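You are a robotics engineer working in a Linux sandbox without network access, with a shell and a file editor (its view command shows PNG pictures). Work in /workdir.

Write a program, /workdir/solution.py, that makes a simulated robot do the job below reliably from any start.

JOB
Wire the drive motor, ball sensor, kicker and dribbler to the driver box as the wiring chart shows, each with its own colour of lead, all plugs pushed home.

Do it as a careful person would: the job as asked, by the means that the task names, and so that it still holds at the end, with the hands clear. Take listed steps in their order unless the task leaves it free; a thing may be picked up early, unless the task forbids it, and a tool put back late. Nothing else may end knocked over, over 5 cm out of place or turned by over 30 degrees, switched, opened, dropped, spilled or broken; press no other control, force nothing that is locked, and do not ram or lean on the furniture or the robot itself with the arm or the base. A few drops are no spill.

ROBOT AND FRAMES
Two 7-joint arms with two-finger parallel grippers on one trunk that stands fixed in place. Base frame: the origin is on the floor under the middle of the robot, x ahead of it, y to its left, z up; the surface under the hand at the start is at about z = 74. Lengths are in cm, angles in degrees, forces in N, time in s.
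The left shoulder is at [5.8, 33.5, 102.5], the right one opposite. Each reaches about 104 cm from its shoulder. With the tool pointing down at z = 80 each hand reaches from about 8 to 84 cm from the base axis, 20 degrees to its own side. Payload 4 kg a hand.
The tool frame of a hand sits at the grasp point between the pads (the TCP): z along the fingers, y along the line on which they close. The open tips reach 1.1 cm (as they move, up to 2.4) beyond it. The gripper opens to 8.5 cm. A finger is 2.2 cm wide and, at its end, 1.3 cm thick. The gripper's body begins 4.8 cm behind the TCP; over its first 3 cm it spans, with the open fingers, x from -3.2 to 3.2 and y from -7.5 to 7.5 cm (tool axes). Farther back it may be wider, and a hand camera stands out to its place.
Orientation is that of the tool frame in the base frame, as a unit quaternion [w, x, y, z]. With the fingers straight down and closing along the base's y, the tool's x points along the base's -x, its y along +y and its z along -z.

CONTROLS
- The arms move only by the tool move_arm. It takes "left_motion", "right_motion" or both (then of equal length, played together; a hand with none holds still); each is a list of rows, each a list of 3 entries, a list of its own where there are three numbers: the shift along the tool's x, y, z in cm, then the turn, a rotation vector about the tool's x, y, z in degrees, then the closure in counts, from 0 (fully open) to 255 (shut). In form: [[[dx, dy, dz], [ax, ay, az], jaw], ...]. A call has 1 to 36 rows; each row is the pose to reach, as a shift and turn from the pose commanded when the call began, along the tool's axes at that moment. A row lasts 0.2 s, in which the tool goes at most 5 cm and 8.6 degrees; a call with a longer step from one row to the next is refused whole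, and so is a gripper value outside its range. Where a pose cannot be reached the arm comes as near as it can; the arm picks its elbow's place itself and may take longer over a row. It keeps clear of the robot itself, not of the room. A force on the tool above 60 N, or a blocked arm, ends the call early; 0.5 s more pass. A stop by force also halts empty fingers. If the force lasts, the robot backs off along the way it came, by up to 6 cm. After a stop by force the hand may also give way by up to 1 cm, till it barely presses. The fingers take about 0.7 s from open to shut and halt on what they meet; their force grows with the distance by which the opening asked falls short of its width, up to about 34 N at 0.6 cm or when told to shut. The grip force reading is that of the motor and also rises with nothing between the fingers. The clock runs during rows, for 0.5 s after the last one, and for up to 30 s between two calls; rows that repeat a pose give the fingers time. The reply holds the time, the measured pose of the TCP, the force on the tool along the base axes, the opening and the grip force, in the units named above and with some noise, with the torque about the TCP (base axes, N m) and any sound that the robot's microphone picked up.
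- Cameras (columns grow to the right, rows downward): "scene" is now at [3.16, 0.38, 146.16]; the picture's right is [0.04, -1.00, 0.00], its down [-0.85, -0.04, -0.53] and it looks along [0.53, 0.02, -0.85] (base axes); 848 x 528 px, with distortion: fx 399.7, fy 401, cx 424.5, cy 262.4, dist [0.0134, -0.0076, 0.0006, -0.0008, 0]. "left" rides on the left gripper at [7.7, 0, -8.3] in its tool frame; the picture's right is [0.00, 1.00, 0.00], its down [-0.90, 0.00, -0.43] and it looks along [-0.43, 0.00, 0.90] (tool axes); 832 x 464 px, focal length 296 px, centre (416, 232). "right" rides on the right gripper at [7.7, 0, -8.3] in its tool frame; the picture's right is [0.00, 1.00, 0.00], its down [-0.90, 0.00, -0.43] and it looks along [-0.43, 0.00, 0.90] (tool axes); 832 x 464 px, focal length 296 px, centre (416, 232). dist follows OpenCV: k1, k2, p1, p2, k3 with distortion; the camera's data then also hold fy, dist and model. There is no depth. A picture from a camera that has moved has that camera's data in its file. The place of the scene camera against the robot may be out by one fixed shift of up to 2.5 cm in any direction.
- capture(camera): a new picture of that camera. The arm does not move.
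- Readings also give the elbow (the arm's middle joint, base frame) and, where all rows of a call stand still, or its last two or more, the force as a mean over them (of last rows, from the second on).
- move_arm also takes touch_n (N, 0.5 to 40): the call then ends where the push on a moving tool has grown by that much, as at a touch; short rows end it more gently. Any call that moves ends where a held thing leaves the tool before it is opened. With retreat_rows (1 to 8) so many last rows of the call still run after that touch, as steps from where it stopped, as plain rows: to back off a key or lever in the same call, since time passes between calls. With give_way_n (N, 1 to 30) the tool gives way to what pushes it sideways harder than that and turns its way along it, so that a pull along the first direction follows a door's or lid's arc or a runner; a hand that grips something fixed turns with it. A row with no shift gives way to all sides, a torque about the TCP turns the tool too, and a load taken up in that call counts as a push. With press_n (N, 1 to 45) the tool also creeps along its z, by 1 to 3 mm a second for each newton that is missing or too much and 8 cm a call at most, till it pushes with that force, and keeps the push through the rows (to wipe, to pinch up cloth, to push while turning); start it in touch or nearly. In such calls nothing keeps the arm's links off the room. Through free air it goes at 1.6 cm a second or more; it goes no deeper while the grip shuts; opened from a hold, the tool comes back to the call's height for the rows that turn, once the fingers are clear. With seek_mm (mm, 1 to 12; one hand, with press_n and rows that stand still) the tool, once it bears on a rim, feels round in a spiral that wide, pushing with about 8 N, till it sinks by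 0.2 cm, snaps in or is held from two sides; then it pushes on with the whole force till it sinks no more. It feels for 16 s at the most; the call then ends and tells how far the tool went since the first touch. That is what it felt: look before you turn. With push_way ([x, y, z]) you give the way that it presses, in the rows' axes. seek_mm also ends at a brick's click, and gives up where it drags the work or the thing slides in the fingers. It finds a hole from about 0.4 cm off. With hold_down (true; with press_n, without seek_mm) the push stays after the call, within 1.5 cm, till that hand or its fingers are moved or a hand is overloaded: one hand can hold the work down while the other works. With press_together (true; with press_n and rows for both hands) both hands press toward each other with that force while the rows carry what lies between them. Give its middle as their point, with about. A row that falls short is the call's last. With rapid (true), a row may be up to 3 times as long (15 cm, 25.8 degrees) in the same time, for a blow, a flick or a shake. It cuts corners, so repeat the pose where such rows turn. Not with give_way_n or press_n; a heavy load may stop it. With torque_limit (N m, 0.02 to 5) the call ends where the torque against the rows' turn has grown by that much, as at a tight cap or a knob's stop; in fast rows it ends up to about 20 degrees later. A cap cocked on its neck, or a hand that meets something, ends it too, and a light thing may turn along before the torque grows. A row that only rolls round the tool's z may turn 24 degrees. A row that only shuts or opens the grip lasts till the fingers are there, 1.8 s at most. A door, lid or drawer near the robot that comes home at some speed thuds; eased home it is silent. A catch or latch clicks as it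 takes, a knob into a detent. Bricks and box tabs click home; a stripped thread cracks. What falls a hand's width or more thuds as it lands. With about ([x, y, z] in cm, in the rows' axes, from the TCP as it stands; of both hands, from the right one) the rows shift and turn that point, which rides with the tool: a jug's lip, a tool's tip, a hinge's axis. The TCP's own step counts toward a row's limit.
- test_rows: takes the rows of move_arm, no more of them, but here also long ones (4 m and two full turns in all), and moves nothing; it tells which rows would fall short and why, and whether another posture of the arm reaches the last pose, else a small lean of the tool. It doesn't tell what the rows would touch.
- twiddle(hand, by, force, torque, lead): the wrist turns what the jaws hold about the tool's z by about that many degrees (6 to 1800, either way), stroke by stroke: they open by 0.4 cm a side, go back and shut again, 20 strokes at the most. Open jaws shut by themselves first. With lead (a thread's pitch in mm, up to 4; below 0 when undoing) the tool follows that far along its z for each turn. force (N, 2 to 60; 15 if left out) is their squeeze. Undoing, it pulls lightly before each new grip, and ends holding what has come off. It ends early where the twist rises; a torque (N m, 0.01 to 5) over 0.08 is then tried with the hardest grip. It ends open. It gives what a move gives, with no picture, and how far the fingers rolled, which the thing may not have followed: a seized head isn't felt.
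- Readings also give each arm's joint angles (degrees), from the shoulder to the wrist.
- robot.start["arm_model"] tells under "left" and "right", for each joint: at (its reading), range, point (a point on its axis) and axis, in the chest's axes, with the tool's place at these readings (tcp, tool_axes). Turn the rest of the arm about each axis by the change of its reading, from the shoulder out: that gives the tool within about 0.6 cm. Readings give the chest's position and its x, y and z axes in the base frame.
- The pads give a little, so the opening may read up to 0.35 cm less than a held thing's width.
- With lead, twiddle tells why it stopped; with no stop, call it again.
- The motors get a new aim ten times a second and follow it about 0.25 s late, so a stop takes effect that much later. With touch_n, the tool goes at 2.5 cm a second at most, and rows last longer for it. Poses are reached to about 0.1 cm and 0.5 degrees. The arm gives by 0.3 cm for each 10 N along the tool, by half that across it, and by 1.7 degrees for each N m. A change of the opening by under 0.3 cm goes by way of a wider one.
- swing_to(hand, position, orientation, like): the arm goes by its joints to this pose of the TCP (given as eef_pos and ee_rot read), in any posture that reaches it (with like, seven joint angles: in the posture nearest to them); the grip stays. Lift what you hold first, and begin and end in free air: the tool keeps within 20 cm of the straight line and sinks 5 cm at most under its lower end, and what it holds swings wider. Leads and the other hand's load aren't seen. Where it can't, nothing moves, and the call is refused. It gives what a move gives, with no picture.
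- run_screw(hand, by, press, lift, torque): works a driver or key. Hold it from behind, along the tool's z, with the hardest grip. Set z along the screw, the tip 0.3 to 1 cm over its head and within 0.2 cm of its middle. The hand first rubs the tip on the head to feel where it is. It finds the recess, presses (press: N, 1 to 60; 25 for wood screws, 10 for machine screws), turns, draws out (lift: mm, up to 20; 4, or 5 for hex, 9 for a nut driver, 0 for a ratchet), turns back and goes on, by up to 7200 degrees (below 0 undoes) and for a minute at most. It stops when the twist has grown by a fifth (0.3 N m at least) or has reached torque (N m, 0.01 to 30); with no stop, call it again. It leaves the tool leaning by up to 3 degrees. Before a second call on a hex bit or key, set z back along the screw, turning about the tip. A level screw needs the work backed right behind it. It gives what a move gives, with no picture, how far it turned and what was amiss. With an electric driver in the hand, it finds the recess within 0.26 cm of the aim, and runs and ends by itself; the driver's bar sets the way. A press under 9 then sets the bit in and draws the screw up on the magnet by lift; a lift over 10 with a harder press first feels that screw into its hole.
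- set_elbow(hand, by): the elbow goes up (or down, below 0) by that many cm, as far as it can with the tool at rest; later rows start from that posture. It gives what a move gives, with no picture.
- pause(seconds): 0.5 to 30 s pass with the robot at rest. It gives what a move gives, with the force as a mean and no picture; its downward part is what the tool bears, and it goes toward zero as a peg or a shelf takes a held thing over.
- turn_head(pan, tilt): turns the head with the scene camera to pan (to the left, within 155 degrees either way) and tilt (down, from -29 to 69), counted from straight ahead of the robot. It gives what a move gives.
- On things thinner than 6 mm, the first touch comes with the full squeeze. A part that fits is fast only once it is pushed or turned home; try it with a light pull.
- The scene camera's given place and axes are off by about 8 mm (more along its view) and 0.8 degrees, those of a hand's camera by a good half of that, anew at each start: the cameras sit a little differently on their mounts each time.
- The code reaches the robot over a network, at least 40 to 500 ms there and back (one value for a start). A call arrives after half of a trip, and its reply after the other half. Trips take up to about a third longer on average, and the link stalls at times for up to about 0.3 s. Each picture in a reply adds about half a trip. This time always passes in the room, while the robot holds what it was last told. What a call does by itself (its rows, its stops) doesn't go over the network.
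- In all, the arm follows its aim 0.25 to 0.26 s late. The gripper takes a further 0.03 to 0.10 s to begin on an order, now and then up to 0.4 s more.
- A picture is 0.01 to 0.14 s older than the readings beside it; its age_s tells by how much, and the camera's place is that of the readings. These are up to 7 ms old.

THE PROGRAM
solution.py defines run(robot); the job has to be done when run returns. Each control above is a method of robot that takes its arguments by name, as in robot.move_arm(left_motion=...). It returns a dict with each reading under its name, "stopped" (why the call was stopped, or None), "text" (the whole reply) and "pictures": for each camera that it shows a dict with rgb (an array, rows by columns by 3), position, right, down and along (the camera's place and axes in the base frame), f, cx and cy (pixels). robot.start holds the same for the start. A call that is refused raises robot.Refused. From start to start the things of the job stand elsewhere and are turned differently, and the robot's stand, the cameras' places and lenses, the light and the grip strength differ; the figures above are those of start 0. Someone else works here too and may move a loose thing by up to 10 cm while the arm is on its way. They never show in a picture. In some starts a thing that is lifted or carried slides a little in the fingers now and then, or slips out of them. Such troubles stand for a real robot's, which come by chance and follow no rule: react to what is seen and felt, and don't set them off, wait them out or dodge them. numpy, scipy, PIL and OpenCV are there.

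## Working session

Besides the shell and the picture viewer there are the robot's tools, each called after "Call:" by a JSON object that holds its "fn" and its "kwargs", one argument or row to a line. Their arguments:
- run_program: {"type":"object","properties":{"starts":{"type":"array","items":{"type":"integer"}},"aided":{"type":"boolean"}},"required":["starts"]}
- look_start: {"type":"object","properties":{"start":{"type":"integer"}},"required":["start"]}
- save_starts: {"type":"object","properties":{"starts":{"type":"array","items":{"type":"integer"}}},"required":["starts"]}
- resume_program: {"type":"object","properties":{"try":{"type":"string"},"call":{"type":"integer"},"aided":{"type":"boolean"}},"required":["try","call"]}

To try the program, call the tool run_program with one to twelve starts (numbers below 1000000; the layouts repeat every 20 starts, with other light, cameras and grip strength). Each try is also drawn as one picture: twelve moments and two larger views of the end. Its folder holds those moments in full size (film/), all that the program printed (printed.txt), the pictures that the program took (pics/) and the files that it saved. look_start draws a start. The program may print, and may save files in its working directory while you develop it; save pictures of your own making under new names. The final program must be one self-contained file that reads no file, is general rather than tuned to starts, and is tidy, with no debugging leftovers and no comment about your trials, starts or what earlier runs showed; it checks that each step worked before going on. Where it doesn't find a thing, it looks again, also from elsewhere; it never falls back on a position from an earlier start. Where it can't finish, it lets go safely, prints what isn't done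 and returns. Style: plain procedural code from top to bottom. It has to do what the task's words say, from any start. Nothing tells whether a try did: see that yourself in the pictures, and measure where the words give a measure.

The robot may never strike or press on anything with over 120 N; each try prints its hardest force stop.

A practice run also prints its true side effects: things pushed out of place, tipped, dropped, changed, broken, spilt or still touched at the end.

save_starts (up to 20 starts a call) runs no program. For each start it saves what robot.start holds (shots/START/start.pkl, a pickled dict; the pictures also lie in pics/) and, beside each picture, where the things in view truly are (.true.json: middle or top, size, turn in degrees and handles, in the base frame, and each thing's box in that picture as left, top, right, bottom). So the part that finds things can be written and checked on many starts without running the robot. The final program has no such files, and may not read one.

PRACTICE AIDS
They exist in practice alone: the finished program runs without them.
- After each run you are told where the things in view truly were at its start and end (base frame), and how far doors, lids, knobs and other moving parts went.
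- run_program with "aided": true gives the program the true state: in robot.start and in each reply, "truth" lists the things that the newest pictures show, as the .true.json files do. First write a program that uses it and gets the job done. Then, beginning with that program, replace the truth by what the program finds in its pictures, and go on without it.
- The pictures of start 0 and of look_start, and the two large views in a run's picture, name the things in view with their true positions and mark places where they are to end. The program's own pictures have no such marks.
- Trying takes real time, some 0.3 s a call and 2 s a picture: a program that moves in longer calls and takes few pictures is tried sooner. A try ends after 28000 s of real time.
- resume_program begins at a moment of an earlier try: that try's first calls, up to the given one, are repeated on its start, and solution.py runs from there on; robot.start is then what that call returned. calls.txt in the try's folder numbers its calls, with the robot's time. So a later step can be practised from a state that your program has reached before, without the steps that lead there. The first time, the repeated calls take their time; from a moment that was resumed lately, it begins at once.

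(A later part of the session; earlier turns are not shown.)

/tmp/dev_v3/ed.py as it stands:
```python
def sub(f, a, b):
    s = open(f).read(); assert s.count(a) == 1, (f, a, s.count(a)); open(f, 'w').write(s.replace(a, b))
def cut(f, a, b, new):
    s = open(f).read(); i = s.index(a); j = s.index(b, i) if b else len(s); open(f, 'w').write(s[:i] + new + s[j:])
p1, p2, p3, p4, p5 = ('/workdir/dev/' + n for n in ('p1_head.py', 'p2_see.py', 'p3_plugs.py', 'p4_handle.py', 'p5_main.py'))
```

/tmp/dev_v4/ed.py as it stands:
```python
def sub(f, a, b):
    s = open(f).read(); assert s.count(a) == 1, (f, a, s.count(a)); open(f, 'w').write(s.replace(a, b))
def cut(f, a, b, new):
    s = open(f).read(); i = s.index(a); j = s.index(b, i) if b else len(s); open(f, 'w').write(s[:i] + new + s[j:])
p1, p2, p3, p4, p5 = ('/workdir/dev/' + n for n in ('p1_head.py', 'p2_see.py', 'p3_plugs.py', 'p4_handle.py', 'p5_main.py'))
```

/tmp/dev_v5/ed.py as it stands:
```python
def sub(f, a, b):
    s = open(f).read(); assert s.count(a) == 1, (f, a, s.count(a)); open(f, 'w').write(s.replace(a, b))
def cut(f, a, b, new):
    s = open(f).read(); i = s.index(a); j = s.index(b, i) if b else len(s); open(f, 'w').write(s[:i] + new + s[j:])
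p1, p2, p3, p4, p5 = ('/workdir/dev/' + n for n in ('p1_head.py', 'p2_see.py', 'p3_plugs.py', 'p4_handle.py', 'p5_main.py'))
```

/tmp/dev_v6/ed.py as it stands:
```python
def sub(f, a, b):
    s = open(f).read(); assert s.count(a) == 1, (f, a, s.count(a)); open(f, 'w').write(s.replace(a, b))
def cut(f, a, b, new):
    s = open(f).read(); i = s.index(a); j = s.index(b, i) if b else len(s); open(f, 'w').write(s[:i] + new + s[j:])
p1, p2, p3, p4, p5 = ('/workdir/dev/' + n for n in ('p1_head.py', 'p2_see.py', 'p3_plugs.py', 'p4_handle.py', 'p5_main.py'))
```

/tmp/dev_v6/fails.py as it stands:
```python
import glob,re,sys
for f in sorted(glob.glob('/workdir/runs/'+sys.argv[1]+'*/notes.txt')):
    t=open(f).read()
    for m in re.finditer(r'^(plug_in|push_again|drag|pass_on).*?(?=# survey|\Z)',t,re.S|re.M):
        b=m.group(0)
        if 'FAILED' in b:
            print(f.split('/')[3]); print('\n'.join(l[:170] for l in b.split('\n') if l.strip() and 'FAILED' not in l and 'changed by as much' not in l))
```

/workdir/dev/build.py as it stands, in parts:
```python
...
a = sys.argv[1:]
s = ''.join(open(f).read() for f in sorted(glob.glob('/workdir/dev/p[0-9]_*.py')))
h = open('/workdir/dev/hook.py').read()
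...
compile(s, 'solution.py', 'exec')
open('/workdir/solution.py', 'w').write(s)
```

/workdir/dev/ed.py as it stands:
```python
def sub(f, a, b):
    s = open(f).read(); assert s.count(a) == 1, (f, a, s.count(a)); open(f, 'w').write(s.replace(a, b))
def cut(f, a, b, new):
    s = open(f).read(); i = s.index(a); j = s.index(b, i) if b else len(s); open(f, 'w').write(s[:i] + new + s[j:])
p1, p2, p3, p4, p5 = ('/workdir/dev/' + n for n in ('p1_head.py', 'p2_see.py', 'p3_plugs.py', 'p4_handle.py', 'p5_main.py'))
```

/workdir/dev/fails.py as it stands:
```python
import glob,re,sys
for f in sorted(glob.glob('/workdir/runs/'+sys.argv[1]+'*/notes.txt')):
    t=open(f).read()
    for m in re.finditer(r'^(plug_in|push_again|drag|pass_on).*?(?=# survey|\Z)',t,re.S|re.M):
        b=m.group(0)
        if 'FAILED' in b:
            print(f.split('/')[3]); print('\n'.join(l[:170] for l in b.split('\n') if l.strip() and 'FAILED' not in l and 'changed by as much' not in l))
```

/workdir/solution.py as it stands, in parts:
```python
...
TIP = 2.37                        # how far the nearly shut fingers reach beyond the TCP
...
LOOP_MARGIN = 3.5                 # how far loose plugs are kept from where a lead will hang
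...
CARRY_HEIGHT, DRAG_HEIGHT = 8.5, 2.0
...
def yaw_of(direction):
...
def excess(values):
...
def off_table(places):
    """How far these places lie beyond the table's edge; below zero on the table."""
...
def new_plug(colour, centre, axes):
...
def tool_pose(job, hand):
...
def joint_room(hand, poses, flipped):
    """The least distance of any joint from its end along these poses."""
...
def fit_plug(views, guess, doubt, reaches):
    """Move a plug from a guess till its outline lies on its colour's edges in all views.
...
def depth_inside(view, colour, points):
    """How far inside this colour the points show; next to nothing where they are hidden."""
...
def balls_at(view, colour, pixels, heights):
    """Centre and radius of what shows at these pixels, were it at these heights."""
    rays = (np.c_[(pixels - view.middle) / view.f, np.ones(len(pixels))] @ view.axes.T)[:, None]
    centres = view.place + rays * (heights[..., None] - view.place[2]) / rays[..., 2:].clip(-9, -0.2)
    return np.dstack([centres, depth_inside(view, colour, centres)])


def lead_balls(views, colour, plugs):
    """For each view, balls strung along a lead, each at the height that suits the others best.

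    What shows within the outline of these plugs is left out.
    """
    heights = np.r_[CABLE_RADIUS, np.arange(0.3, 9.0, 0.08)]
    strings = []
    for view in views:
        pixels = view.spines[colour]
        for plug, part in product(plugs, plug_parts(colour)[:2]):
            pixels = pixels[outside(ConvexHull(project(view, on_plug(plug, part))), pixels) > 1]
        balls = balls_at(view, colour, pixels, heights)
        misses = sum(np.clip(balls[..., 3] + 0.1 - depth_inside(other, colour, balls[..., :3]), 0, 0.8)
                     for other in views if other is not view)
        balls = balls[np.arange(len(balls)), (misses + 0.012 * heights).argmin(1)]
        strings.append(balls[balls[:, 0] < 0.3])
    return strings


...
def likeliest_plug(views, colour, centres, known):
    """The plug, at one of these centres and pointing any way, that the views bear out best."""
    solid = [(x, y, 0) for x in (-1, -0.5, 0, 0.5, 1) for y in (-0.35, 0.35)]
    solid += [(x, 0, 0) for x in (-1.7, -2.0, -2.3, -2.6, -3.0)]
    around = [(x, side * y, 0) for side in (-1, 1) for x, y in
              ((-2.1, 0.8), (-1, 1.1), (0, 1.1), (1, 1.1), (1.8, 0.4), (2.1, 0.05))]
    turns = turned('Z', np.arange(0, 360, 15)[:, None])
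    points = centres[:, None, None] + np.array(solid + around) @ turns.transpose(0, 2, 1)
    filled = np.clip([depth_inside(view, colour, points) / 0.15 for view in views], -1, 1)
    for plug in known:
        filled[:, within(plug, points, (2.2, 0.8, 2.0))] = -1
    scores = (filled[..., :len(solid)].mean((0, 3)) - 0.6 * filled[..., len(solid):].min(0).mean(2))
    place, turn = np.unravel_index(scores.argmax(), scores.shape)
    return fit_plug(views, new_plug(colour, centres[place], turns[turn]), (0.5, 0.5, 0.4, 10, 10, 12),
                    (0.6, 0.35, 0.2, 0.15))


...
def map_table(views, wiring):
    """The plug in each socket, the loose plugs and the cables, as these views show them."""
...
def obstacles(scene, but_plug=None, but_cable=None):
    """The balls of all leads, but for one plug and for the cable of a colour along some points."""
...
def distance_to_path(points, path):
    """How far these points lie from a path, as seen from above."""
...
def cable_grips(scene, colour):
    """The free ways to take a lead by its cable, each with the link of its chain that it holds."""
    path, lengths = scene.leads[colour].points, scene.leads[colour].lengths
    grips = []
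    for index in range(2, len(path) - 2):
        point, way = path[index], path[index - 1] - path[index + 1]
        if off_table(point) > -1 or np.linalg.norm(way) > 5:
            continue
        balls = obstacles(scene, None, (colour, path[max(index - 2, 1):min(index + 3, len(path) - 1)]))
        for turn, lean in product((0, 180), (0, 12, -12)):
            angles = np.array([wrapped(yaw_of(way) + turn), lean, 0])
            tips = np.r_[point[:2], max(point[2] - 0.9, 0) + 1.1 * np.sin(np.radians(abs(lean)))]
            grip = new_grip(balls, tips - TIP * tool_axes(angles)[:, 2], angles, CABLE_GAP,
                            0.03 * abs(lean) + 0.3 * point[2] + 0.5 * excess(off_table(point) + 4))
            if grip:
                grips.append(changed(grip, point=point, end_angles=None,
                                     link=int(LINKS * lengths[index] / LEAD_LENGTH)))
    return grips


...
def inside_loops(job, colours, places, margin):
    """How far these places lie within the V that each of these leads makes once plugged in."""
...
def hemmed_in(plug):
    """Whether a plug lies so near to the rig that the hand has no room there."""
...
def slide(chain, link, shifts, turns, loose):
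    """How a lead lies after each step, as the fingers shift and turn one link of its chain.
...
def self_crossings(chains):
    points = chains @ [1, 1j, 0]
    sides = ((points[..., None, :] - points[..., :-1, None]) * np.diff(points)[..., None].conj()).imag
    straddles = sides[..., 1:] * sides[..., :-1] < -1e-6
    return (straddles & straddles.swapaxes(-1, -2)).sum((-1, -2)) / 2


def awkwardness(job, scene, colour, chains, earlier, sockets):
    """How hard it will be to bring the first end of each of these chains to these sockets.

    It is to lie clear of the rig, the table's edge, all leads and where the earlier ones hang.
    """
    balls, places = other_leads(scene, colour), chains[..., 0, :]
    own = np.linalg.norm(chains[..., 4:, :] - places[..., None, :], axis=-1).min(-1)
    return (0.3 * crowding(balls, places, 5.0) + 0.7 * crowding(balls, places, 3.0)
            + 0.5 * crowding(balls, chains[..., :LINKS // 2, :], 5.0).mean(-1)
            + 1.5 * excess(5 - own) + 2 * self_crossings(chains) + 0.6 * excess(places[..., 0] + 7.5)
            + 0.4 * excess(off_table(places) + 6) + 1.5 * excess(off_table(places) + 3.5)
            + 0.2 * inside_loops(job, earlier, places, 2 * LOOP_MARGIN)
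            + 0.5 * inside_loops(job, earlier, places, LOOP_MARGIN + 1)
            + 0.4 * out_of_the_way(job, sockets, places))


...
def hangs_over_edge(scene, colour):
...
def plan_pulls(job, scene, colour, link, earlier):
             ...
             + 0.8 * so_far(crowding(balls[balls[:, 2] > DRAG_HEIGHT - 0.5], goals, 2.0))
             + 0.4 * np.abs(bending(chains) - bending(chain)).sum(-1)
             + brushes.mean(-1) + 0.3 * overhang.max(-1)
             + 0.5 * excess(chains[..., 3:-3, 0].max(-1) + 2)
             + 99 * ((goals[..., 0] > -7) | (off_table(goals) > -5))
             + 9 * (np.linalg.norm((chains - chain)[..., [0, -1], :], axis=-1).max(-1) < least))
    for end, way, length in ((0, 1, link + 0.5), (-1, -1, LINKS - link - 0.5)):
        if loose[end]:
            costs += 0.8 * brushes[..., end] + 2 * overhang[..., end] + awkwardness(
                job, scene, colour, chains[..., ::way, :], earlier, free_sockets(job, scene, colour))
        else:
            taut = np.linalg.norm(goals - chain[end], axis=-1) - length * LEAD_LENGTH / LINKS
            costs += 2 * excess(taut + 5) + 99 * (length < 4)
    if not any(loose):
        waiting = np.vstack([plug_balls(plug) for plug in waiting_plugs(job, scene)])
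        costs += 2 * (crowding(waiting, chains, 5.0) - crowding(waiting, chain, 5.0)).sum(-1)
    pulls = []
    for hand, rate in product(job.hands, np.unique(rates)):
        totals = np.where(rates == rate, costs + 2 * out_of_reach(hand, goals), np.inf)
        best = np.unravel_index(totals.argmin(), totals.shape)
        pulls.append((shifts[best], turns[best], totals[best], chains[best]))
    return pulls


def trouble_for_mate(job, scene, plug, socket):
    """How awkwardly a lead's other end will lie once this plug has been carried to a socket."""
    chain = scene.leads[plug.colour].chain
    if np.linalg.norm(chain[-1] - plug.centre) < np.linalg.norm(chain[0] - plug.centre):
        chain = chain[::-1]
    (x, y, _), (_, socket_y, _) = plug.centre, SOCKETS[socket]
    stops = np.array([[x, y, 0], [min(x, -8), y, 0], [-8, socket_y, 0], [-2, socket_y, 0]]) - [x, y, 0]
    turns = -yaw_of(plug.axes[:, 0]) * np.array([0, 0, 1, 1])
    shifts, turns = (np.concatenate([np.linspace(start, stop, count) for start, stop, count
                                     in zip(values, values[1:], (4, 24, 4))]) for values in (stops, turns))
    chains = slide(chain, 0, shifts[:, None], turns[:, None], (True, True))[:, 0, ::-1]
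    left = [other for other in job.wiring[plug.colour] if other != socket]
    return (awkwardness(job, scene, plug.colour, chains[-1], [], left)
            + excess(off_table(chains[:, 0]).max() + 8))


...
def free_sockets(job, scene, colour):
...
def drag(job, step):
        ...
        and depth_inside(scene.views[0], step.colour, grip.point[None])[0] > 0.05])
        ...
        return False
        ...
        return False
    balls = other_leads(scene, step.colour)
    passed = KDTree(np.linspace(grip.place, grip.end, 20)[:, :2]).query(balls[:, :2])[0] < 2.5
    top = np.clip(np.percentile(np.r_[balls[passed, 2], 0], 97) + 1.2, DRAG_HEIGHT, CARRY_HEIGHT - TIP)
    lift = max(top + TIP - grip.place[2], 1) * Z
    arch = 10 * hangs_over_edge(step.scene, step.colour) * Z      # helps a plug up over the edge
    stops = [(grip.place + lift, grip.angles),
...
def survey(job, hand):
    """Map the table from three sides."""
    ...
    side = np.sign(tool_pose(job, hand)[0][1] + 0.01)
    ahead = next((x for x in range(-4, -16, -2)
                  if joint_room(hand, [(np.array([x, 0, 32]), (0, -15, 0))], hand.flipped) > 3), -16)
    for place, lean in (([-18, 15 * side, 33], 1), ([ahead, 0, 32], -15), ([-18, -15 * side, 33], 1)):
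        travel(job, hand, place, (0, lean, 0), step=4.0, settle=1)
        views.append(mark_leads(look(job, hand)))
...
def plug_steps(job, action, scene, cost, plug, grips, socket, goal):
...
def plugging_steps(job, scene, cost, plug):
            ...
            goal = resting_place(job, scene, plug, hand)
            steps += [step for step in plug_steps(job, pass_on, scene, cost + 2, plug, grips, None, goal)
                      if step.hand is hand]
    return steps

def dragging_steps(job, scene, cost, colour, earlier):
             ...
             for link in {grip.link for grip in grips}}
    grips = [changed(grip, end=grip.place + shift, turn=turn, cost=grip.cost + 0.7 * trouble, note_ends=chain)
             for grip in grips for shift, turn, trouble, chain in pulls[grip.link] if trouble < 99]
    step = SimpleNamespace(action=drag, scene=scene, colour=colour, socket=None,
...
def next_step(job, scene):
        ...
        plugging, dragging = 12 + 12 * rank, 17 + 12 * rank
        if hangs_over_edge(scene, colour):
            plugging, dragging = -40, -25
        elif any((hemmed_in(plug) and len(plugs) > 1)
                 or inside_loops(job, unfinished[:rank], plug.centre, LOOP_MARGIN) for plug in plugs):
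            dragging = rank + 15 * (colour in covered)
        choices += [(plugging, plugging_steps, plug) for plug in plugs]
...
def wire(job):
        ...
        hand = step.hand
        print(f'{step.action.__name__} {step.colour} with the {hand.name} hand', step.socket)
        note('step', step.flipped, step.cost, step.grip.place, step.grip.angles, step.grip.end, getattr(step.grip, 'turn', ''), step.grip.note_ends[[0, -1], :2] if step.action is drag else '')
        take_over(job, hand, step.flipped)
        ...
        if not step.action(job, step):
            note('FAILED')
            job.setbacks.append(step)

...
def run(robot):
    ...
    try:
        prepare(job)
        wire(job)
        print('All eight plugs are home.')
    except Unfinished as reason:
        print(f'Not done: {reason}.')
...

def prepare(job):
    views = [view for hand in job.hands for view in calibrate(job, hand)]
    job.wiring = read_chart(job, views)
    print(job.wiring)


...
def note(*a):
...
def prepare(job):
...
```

```bash
cd /workdir; python3 - <<'E'
exec(open('dev/ed.py').read())
sub(p3,"""    centres = view.place + rays * (heights[..., None] - view.place[2]) / rays[..., 2:].clip(-9, -0.2)
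""","""    drops = view.place[2] - heights[..., None]
    centres = view.place + rays * drops / np.maximum(-rays[..., 2:], 0.2)
""")
sub(p3,"""        misses = sum(np.clip(balls[..., 3] + 0.1 - depth_inside(other, colour, balls[..., :3]), 0, 0.8)
""","""        centres, radii = balls[..., :3], balls[..., 3]
        misses = sum(np.clip(radii + 0.1 - depth_inside(other, colour, centres), 0, 0.8)
""")
sub(p3,"""    return fit_plug(views, new_plug(colour, centres[place], turns[turn]), (0.5, 0.5, 0.4, 10, 10, 12),
                    (0.6, 0.35, 0.2, 0.15))
""","""    return fit_plug(views, new_plug(colour, centres[place], turns[turn]),
                    (0.5, 0.5, 0.4, 10, 10, 12), (0.6, 0.35, 0.2, 0.15))
""")
sub(p4,"""        balls = obstacles(scene, None, (colour, path[max(index - 2, 1):min(index + 3, len(path) - 1)]))
""","""        stretch = path[max(index - 2, 1):min(index + 3, len(path) - 1)]
        balls = obstacles(scene, None, (colour, stretch))
""")
sub(p4,"""    sides = ((points[..., None, :] - points[..., :-1, None]) * np.diff(points)[..., None].conj()).imag
""","""    offsets = points[..., None, :] - points[..., :-1, None]
    sides = (offsets * np.diff(points)[..., None].conj()).imag
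""")
sub(p4,"""            + 1.5 * excess(5 - own) + 2 * self_crossings(chains) + 0.6 * excess(places[..., 0] + 7.5)
            + 0.4 * excess(off_table(places) + 6) + 1.5 * excess(off_table(places) + 3.5)
""","""            + 1.5 * excess(5 - own) + 2 * self_crossings(chains)
            + 0.6 * excess(places[..., 0] + 7.5)
            + 0.4 * excess(off_table(places) + 6) + 1.5 * excess(off_table(places) + 4.5)
""")
sub(p4,"""            costs += 0.8 * brushes[..., end] + 2 * overhang[..., end] + awkwardness(
                job, scene, colour, chains[..., ::way, :], earlier, free_sockets(job, scene, colour))
""","""            sockets = free_sockets(job, scene, colour)
            costs += (0.8 * brushes[..., end] + 2 * overhang[..., end]
                      + awkwardness(job, scene, colour, chains[..., ::way, :], earlier, sockets))
""")
cut(p4,"    stops = np.array([[x, y, 0], [min(x, -8)","    left = [other for","""    yaw = yaw_of(plug.axes[:, 0])
    stops = np.array([[x, y, 0], [min(x, -8), y, 0], [-8, socket_y, -yaw], [-2, socket_y, -yaw]])
    steps = np.vstack([np.linspace(start, stop, count)
                       for start, stop, count in zip(stops, stops[1:], (4, 24, 4))])[:, None]
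    chains = slide(chain, 0, (steps - stops[0]) * [1, 1, 0], steps[..., 2], (True, True))
    chains = chains[:, 0, ::-1]
""")
sub(p4,"""    passed = KDTree(np.linspace(grip.place, grip.end, 20)[:, :2]).query(balls[:, :2])[0] < 2.5
    top = np.clip(np.percentile(np.r_[balls[passed, 2], 0], 97) + 1.2, DRAG_HEIGHT, CARRY_HEIGHT - TIP)
    lift = max(top + TIP - grip.place[2], 1) * Z
""","""    passed = distance_to_path(balls, np.linspace(grip.place, grip.end, 6)) < 2.5
    top = np.percentile(np.r_[balls[passed, 2], 0], 97) + 1.2
    lift = max(np.clip(top + TIP, DRAG_HEIGHT + TIP, CARRY_HEIGHT) - grip.place[2], 1) * Z
""")
sub(p5,"""    ahead = next((x for x in range(-4, -16, -2)
                  if joint_room(hand, [(np.array([x, 0, 32]), (0, -15, 0))], hand.flipped) > 3), -16)
    for place, lean in (([-18, 15 * side, 33], 1), ([ahead, 0, 32], -15), ([-18, -15 * side, 33], 1)):
""","""    ahead = np.array([-4, 0, 32])
    while ahead[0] > -16 and joint_room(hand, [(ahead, (0, -15, 0))], hand.flipped) <= 3:
        ahead[0] -= 2
    for place, lean in (([-18, 15 * side, 33], 1), (ahead, -15), ([-18, -15 * side, 33], 1)):
""")
sub(p5,"""            steps += [step for step in plug_steps(job, pass_on, scene, cost + 2, plug, grips, None, goal)
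                      if step.hand is hand]
""","""            steps += plug_steps(job, pass_on, scene, cost + 2, plug, grips, None, goal)
""")
sub(p5,"""        if hangs_over_edge(scene, colour):
            plugging, dragging = -40, -25
        elif any((hemmed_in(plug) and len(plugs) > 1)
                 or inside_loops(job, unfinished[:rank], plug.centre, LOOP_MARGIN) for plug in plugs):
""","""        if hangs_over_edge(scene, colour):
            plugging, dragging = -40, -25
        elif any(inside_loops(job, unfinished[:rank], plug.centre, LOOP_MARGIN)
                 or (hemmed_in(plug) and len(plugs) > 1) for plug in plugs):
""")
sub(p5,"""        print(f'{step.action.__name__} {step.colour} with the {hand.name} hand', step.socket)
""","""        print(f'{hand.name} hand: {step.action.__name__.replace("_", " ")}, {step.colour} lead')
        note('', step.action.__name__, step.colour, step.socket, hand.name)
""")
sub(p5,"""            note('FAILED')
""","""            print('  that did not work; looking again')
""")
sub(p5,"""        prepare(job)
""","""        prepare(job)
        for colour, (first, second) in job.wiring.items():
            print(f'The {colour} lead joins sockets {first + 1} and {second + 1} from the left.')
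""")
sub(p5,"""    print(job.wiring)
""","")
E
cat > dev/final.py <<'E'
# the clean solution.py: the parts without the development notes
import glob, re, ast
s = ''.join(open(f).read() for f in sorted(glob.glob('/workdir/dev/p[0-9]_*.py')))
s = re.sub(r'^ *note\(.*\n', '', s, flags=re.M)
def sub(a, b):
    global s
    assert s.count(a) == 1, a
    s = s.replace(a, b)
sub(', note_ends=chain)', ')'); sub('shift, turn, trouble, chain in', 'shift, turn, trouble in'); sub(', chains[best]))', '))')
i = s.index('\n\ndef prepare(job):'); body = s[i:].split('\n')[3:-1]; s = s[:i]
sub('        prepare(job)\n', ''.join('    ' + l + '\n' for l in body))
s = re.sub(r'\n+(# -{20})', r'\n\n\n\1', s)
tree = ast.parse(s)
names = [n.id for n in ast.walk(tree) if isinstance(n, ast.Name) and isinstance(n.ctx, ast.Load)]
for n in tree.body:
    made = [n.name] if isinstance(n, (ast.FunctionDef, ast.ClassDef)) else [a.asname or a.name for a in n.names] if isinstance(n, (ast.Import, ast.ImportFrom)) else [x.id for t in n.targets for x in ast.walk(t) if isinstance(x, ast.Name)] if isinstance(n, ast.Assign) else []
    for m in made:
        if m not in names and m != 'run': print('unused', m)
    if isinstance(n, ast.FunctionDef):
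        loads = {x.id for x in ast.walk(n) if isinstance(x, ast.Name) and isinstance(x.ctx, ast.Load)}
        for m in {x.id for x in ast.walk(n) if isinstance(x, ast.Name) and isinstance(x.ctx, ast.Store)} | {a.arg for a in n.args.args}:
            if m not in loads and m != '_': print('unused local', n.name, m)
for k, l in enumerate(s.split('\n'), 1):
    if len(l) > 100 or l != l.rstrip(): print('line', k, l)
open('/workdir/solution.py', 'w').write(s)
print(len(s.split('\n')), 'lines')
E
cat > dev/sum.py <<'E'
import sys,glob,re
for d in sorted(glob.glob('/workdir/runs/'+sys.argv[1]+'*')):
    out=[]; pic=0; k=''
    for l in open(sorted(glob.glob(d+'/[np][or][ti]*.txt'))[0]):
        w=l.split()
        m=re.match(r'(left|right) hand: (.*), (\w+) lead',l)
        if '# pic' in l: pic=int(w[2])
        elif '# survey' in l: k=f'@{pic-2}:'
        elif m: out.append(k+{'plug in':'','drag':'D','push again':'PUSH','pass on':'PASS'}[m[2]]+m[3][0]+m[1][0].upper())
        elif 'did not work' in l: out.append('FAILED')
        elif 'refused' in l and 'swing_to' not in l: out.append('['+l.strip()[:80]+']')
        elif 'heard' in l and 'snap' not in l: out.append('['+l.strip()[2:40]+']')
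        elif '# stopped' in l and not re.search('it sank and bears|changed by as much|held thing left',l): out.append('['+re.sub(r'stopped in row \d+ ','',l.strip()[10:90])+']')
        elif l.startswith(('Not done','All eight','Traceback')) or 'Error' in l or 'Warning' in l: out.append(l.strip()[:100])
    print(d.split('/')[-1],' '.join(out))
E
sed -i "s/\^(plug_in|push_again|drag|pass_on)/^(left|right) hand:/; s/'FAILED'/'did not work'/g" dev/fails.py
python3 dev/plan.py 021_start61@39 021_start61@49 024_start74@15 024_start79@15 | cut -c1-150; python3 dev/final.py; awk '/-- the job$/,0' solution.py
```

```text
  # order ['blue', 'green', 'red'] []
021_start61@39 [63.99 -4.97 74.02] 3.7 4.2 s
    plug_in blue left True 2 17.8 [-7.14 34.94  2.65] [-68.04  10.97   0.  ] [-1.6   5.4   6.25]  
  # order ['blue', 'green', 'red'] []
021_start61@49 [63.99 -4.97 74.02] 2.3 0.3 s
    pass_on blue left True None 14.0 [-16.37  30.51   2.64] [-130.16   10.01    0.  ] [-18.2  -7.8   2.7]  
  # order ['blue', 'yellow', 'red', 'green'] [('yellow', 'green'), ('green', 'yellow')]
024_start74@15 [ 54.04 -10.    74.1 ] 3.1 6.7 s
    drag red right True None 2.7 [-27.2   29.09   2.37] [68.17  0.    0.  ] [-21.2   39.48   2.37] 8 0.0
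  # order ['blue', 'yellow', 'green', 'red'] []
024_start79@15 [53.99 -0.06 74.04] 3.5 5.5 s
    drag yellow right True None 1.6 [-14.23 -34.54   2.37] [42.12  0.    0.  ] [-20.23 -44.94   2.37] 8 0.0
1747 lines
# ---------------------------------------------------------------- the job

def survey(job, hand):
    """Map the table from three sides."""
    take_over(job, hand)
    rise(job, hand, 18)
    hand.jaw, views = 0, []
    side = np.sign(tool_pose(job, hand)[0][1] + 0.01)
    ahead = np.array([-4, 0, 32])
    while ahead[0] > -16 and joint_room(hand, [(ahead, (0, -15, 0))], hand.flipped) <= 3:
        ahead[0] -= 2
    for place, lean in (([-18, 15 * side, 33], 1), (ahead, -15), ([-18, -15 * side, 33], 1)):
        travel(job, hand, place, (0, lean, 0), step=4.0, settle=1)
        views.append(mark_leads(look(job, hand)))
    scene = map_table(views, job.wiring)
    return scene


def work_order(job, scene):
    """The colours: finished and begun leads first, then the rest from the rig's middle outwards."""
    def rank(colour):
        plugs = [plug for plug in scene.loose if plug.colour == colour]
        return (len(free_sockets(job, scene, colour)), np.abs(SOCKETS[job.wiring[colour], 1]).max(),
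                sum(abs(to_base(job.hands[0], plug.centre)[1]) + 99 * hemmed_in(plug)
                    for plug in plugs))

    return sorted(job.wiring, key=rank)


def steps_with(job, step, grips):
    """For each arm and posture, this step with the best of these grips and what it then costs.

    A grip costs more near one that went wrong before, and with a change of arm or posture.
    """
    steps = []
    for hand, flipped in product(job.hands, (True, False)):
        grip = best_grip(hand, flipped, [changed(grip, cost=grip.cost + sum(
            2.5 + 0.7 * (failed.hand is hand) + 0.7 * (failed.socket == step.socket)
            for failed in job.setbacks if np.linalg.norm(grip.place - failed.grip.place) < 2.5))
            for grip in grips], margin=6)
        if grip:
            cost = step.cost + grip.cost + 0.3 * hand.parked + 0.8 * (flipped != hand.flipped)
            steps.append(changed(step, hand=hand, flipped=flipped, grip=grip, cost=cost))
    return steps


def plug_steps(job, action, scene, cost, plug, grips, socket, goal):
    step = SimpleNamespace(action=action, scene=scene, cost=cost, colour=plug.colour, plug=plug,
                           socket=socket, goal=goal)
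    return steps_with(job, step, bound_for(grips, goal))


def plugging_steps(job, scene, cost, plug):
    """The ways to plug this end in; dearer where they twist the lead or misplace its other end.

    If no one hand can bring a lead's last plug to its socket, the ways to pass it on.
    """
    if plug.quality < CLEARLY_SEEN:
        return []
    grips, sockets, steps = plug_grips(scene, plug), free_sockets(job, scene, plug.colour), []
    cost += 2 * (1 - plug.quality) + 4 * runs_under(scene, plug)
    for socket in sockets:
        extra = 0.04 * np.linalg.norm(SOCKETS[socket] - plug.centre)
        for mate in loose_mates(scene, plug):
            mate_left, socket_left = (np.array([mate.centre, SOCKETS[socket]])
                                      - plug.centre) @ plug.axes[:, 1] > 0
            extra += (2 * (mate_left == (socket == sockets[0])) + 1.5 * (mate_left == socket_left)
                      + min(0.4 * trouble_for_mate(job, scene, plug, socket), 4))
        steps += plug_steps(job, plug_in, scene, cost + extra, plug, grips, socket, home(socket))
    if len(sockets) == 1 and not steps:
        for hand in job.hands:
            goal = resting_place(job, scene, plug, hand)
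            steps += plug_steps(job, pass_on, scene, cost + 2, plug, grips, None, goal)
    return steps


def dragging_steps(job, scene, cost, colour, earlier):
    """The ways to drag a lead so that its loose plugs come to lie better."""
    grips = cable_grips(scene, colour)
    pulls = {link: plan_pulls(job, scene, colour, link, earlier)
             for link in {grip.link for grip in grips}}
    grips = [changed(grip, end=grip.place + shift, turn=turn, cost=grip.cost + 0.7 * trouble)
             for grip in grips for shift, turn, trouble in pulls[grip.link] if trouble < 99]
    step = SimpleNamespace(action=drag, scene=scene, colour=colour, socket=None,
                           cost=cost + 2 * job.drags[colour])
    return steps_with(job, step, list(filter(clear_of_rig, grips)))


def next_step(job, scene):
    """The thing to do that promises the least trouble, or None.

    A finished lead hangs over the table like a fence. So the leads are wired one at a time, and
    those whose plugs lie where an earlier one will hang are drawn aside first, from the top down.
    A lead that hangs over the table's edge comes before all else: one end is plugged in so that
    it cannot fall, then the other is drawn up. A finished lead is moved only as a last resort.
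    """
    steps, choices, order = [], [], work_order(job, scene)
    for socket in not_home(job, scene):
        plug = scene.seats[socket]
        steps += plug_steps(job, push_again, scene, 6, plug, plug_grips(scene, plug), socket,
                            home(socket))
    unfinished = [colour for colour in order
                  if free_sockets(job, scene, colour) and colour in scene.leads]
    stacked = [pair for pair in permutations(unfinished, 2) if lies_on(scene.views, *pair)]
    covered = [lower for upper, lower in stacked if (lower, upper) not in stacked]
    for rank, colour in enumerate(unfinished):
        plugs = [plug for plug in scene.loose if plug.colour == colour]
        plugging, dragging = 12 + 12 * rank, 17 + 12 * rank
        if hangs_over_edge(scene, colour):
            plugging, dragging = -40, -25
        elif any(inside_loops(job, unfinished[:rank], plug.centre, LOOP_MARGIN)
                 or (hemmed_in(plug) and len(plugs) > 1) for plug in plugs):
            dragging = rank + 15 * (colour in covered)
        choices += [(plugging, plugging_steps, plug) for plug in plugs]
        choices.append((dragging, dragging_steps, colour, order[:order.index(colour)]))
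    if waiting_plugs(job, scene):
        choices += [(80, dragging_steps, colour, []) for colour in order
                    if not free_sockets(job, scene, colour)]
    for cost, make_steps, *more in sorted(choices, key=lambda choice: choice[0]):
        if all(cost < step.cost for step in steps):
            steps += make_steps(job, scene, cost, *more)
    return min(steps, key=lambda step: step.cost, default=None)


def wire(job):
    """Look, take the best step and look again, till all plugs are home."""
    hand, idle = min(job.hands, key=lambda hand: hand.parked), 0
    for steps_left in range(MOST_STEPS, -1, -1):
        job.scene = survey(job, hand)
        if len(job.scene.seats) == len(SOCKETS) and not not_home(job, job.scene):
            return
        if not steps_left:
            raise Unfinished('too many attempts')
        step = next_step(job, job.scene)
        idle = 0 if step else idle + 1
        if idle > 3:
            raise Unfinished('nothing that is left can be seen and gripped')
        if step is None:
            hand = next(other for other in job.hands if other is not hand)
            continue
        hand = step.hand
        print(f'{hand.name} hand: {step.action.__name__.replace("_", " ")}, {step.colour} lead')
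        take_over(job, hand, step.flipped)
        job.drags[step.colour] += step.action is drag
        if step.action is not push_again:
            job.pushed_again.clear()
        if not step.action(job, step):
            print('  that did not work; looking again')
            job.setbacks.append(step)


def report_undone(job):
    if job.scene is None:
        print('No lead is plugged in.')
        return
    for colour, sockets in job.wiring.items():
        for socket in sockets:
            if socket not in job.scene.seats:
                print(f'Socket {socket + 1} from the left lacks its {colour} plug.')
            elif socket in not_home(job, job.scene):
                print(f'The {colour} plug in socket {socket + 1} from the left is not fully home.')


def run(robot):
    hands = [new_hand('left', 1, robot.start), new_hand('right', -1, robot.start)]
    job = SimpleNamespace(robot=robot, now=robot.start, hands=hands, scene=None, setbacks=[],
                          drags=Counter(), pushed_again=set())
    try:
        views = [view for hand in job.hands for view in calibrate(job, hand)]
        job.wiring = read_chart(job, views)
        for colour, (first, second) in job.wiring.items():
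            print(f'The {colour} lead joins sockets {first + 1} and {second + 1} from the left.')
        wire(job)
        print('All eight plugs are home.')
    except Unfinished as reason:
        print(f'Not done: {reason}.')
        report_undone(job)
    for hand in job.hands:
        park(job, hand)
```

```bash
cd /workdir; python3 - <<'E'
exec(open('dev/ed.py').read())
sub(p5,'''def survey(job, hand):
    """Map the table from three sides."""
''','''def survey(job, hand, aside):
    """Map the table from three places, set off by so much towards the hand's own side."""
''')
sub(p5,"""    side = np.sign(tool_pose(job, hand)[0][1] + 0.01)
    ahead = np.array([-4, 0, 32])
""","""    middle = np.array([-18.0, aside * hand.side, 33.0])
    across = np.copysign(15, tool_pose(job, hand)[0][1] - middle[1]) * Y
    ahead = middle + [14, 0, -1]
""")
sub(p5,"(([-18, 15 * side, 33], 1), (ahead, -15), ([-18, -15 * side, 33], 1))","((middle + across, 1), (ahead, -15), (middle - across, 1))")
sub(p5,"survey(job, hand)\n","survey(job, hand, 5 * idle)\n")
sub('/workdir/dev/final.py',"i = s.index(","sub('    scene = map_table(views, job.wiring)\\n    return scene\\n', '    return map_table(views, job.wiring)\\n')\ni = s.index(")
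E
python3 dev/final.py; grep -n "#" solution.py | grep -v "# -----" | cut -c1-130; md5sum solution.py; cp solution.py /workdir/dev/final_v1.txt
```

```text
1747 lines
21:# The robot.
26:ELBOW_OUT = 55.0                  # how far the elbow is kept swung outwards from the top
28:TIP = 2.37                        # how far the nearly shut fingers reach beyond the TCP
29:GIVE = 0.045                      # how far the hand gives for each newton
30:FINGER_ROW = 255                  # the fingers show only below this row of a hand's picture
35:# The table's edges, the rig, and the blocks (lowest x, least and greatest |y|, top) it fills.
43:# The leads: hue, least saturation and length of the pin for each colour.
52:CLEARLY_SEEN = 0.5                # the share of a plug's outline that has to show
53:LEAD_LENGTH = 47.5                # from the middle of one plug to that of the other
54:LINKS = 20                        # of the chain that stands for a lead when its moves are foreseen
55:CABLE_FRICTION, PLUG_FRICTION = 0.0007, 0.013       # against the cable's bending stiffness
57:# The handling.
58:EASY_REACH = (26.0, 66.0)         # from a shoulder to what its hand takes from the table
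59:LOOP_MARGIN = 3.5                 # how far loose plugs are kept from where a lead will hang
60:HOVER = 9.0                       # how far over a grip the hand takes its last look
63:TUG = 5.5                         # the most that a lead is pulled with; more could unplug it
66:STANDOFF = 0.6                    # between pin and socket before the push
67:NOSE_UP = {'red': 0.0, 'yellow': 2.5, 'blue': 0.0, 'green': 0.0}    # a thin pin dips when pushed
379:    crest = 0.75 * ndimage.maximum_filter(saturation, 7)                # blur pales a thin cable
383:    wood_hue = np.where(rig_side(view), 45.3 - 10 * saturation, 36)     # the rig's board is brown
575:    slant = hull @ np.array([[1, -1, -1, 1], [2, 2, -2, -2]])       # the picture is upside down
1209:    least = np.clip(2 * job.drags[colour], 3, 15)       # bolder when earlier drags have not helped
1453:    arch = 10 * hangs_over_edge(step.scene, step.colour) * Z      # helps a plug up over the edge
34fc2aa65fca00d878ba2b9376e1ea11  solution.py
```

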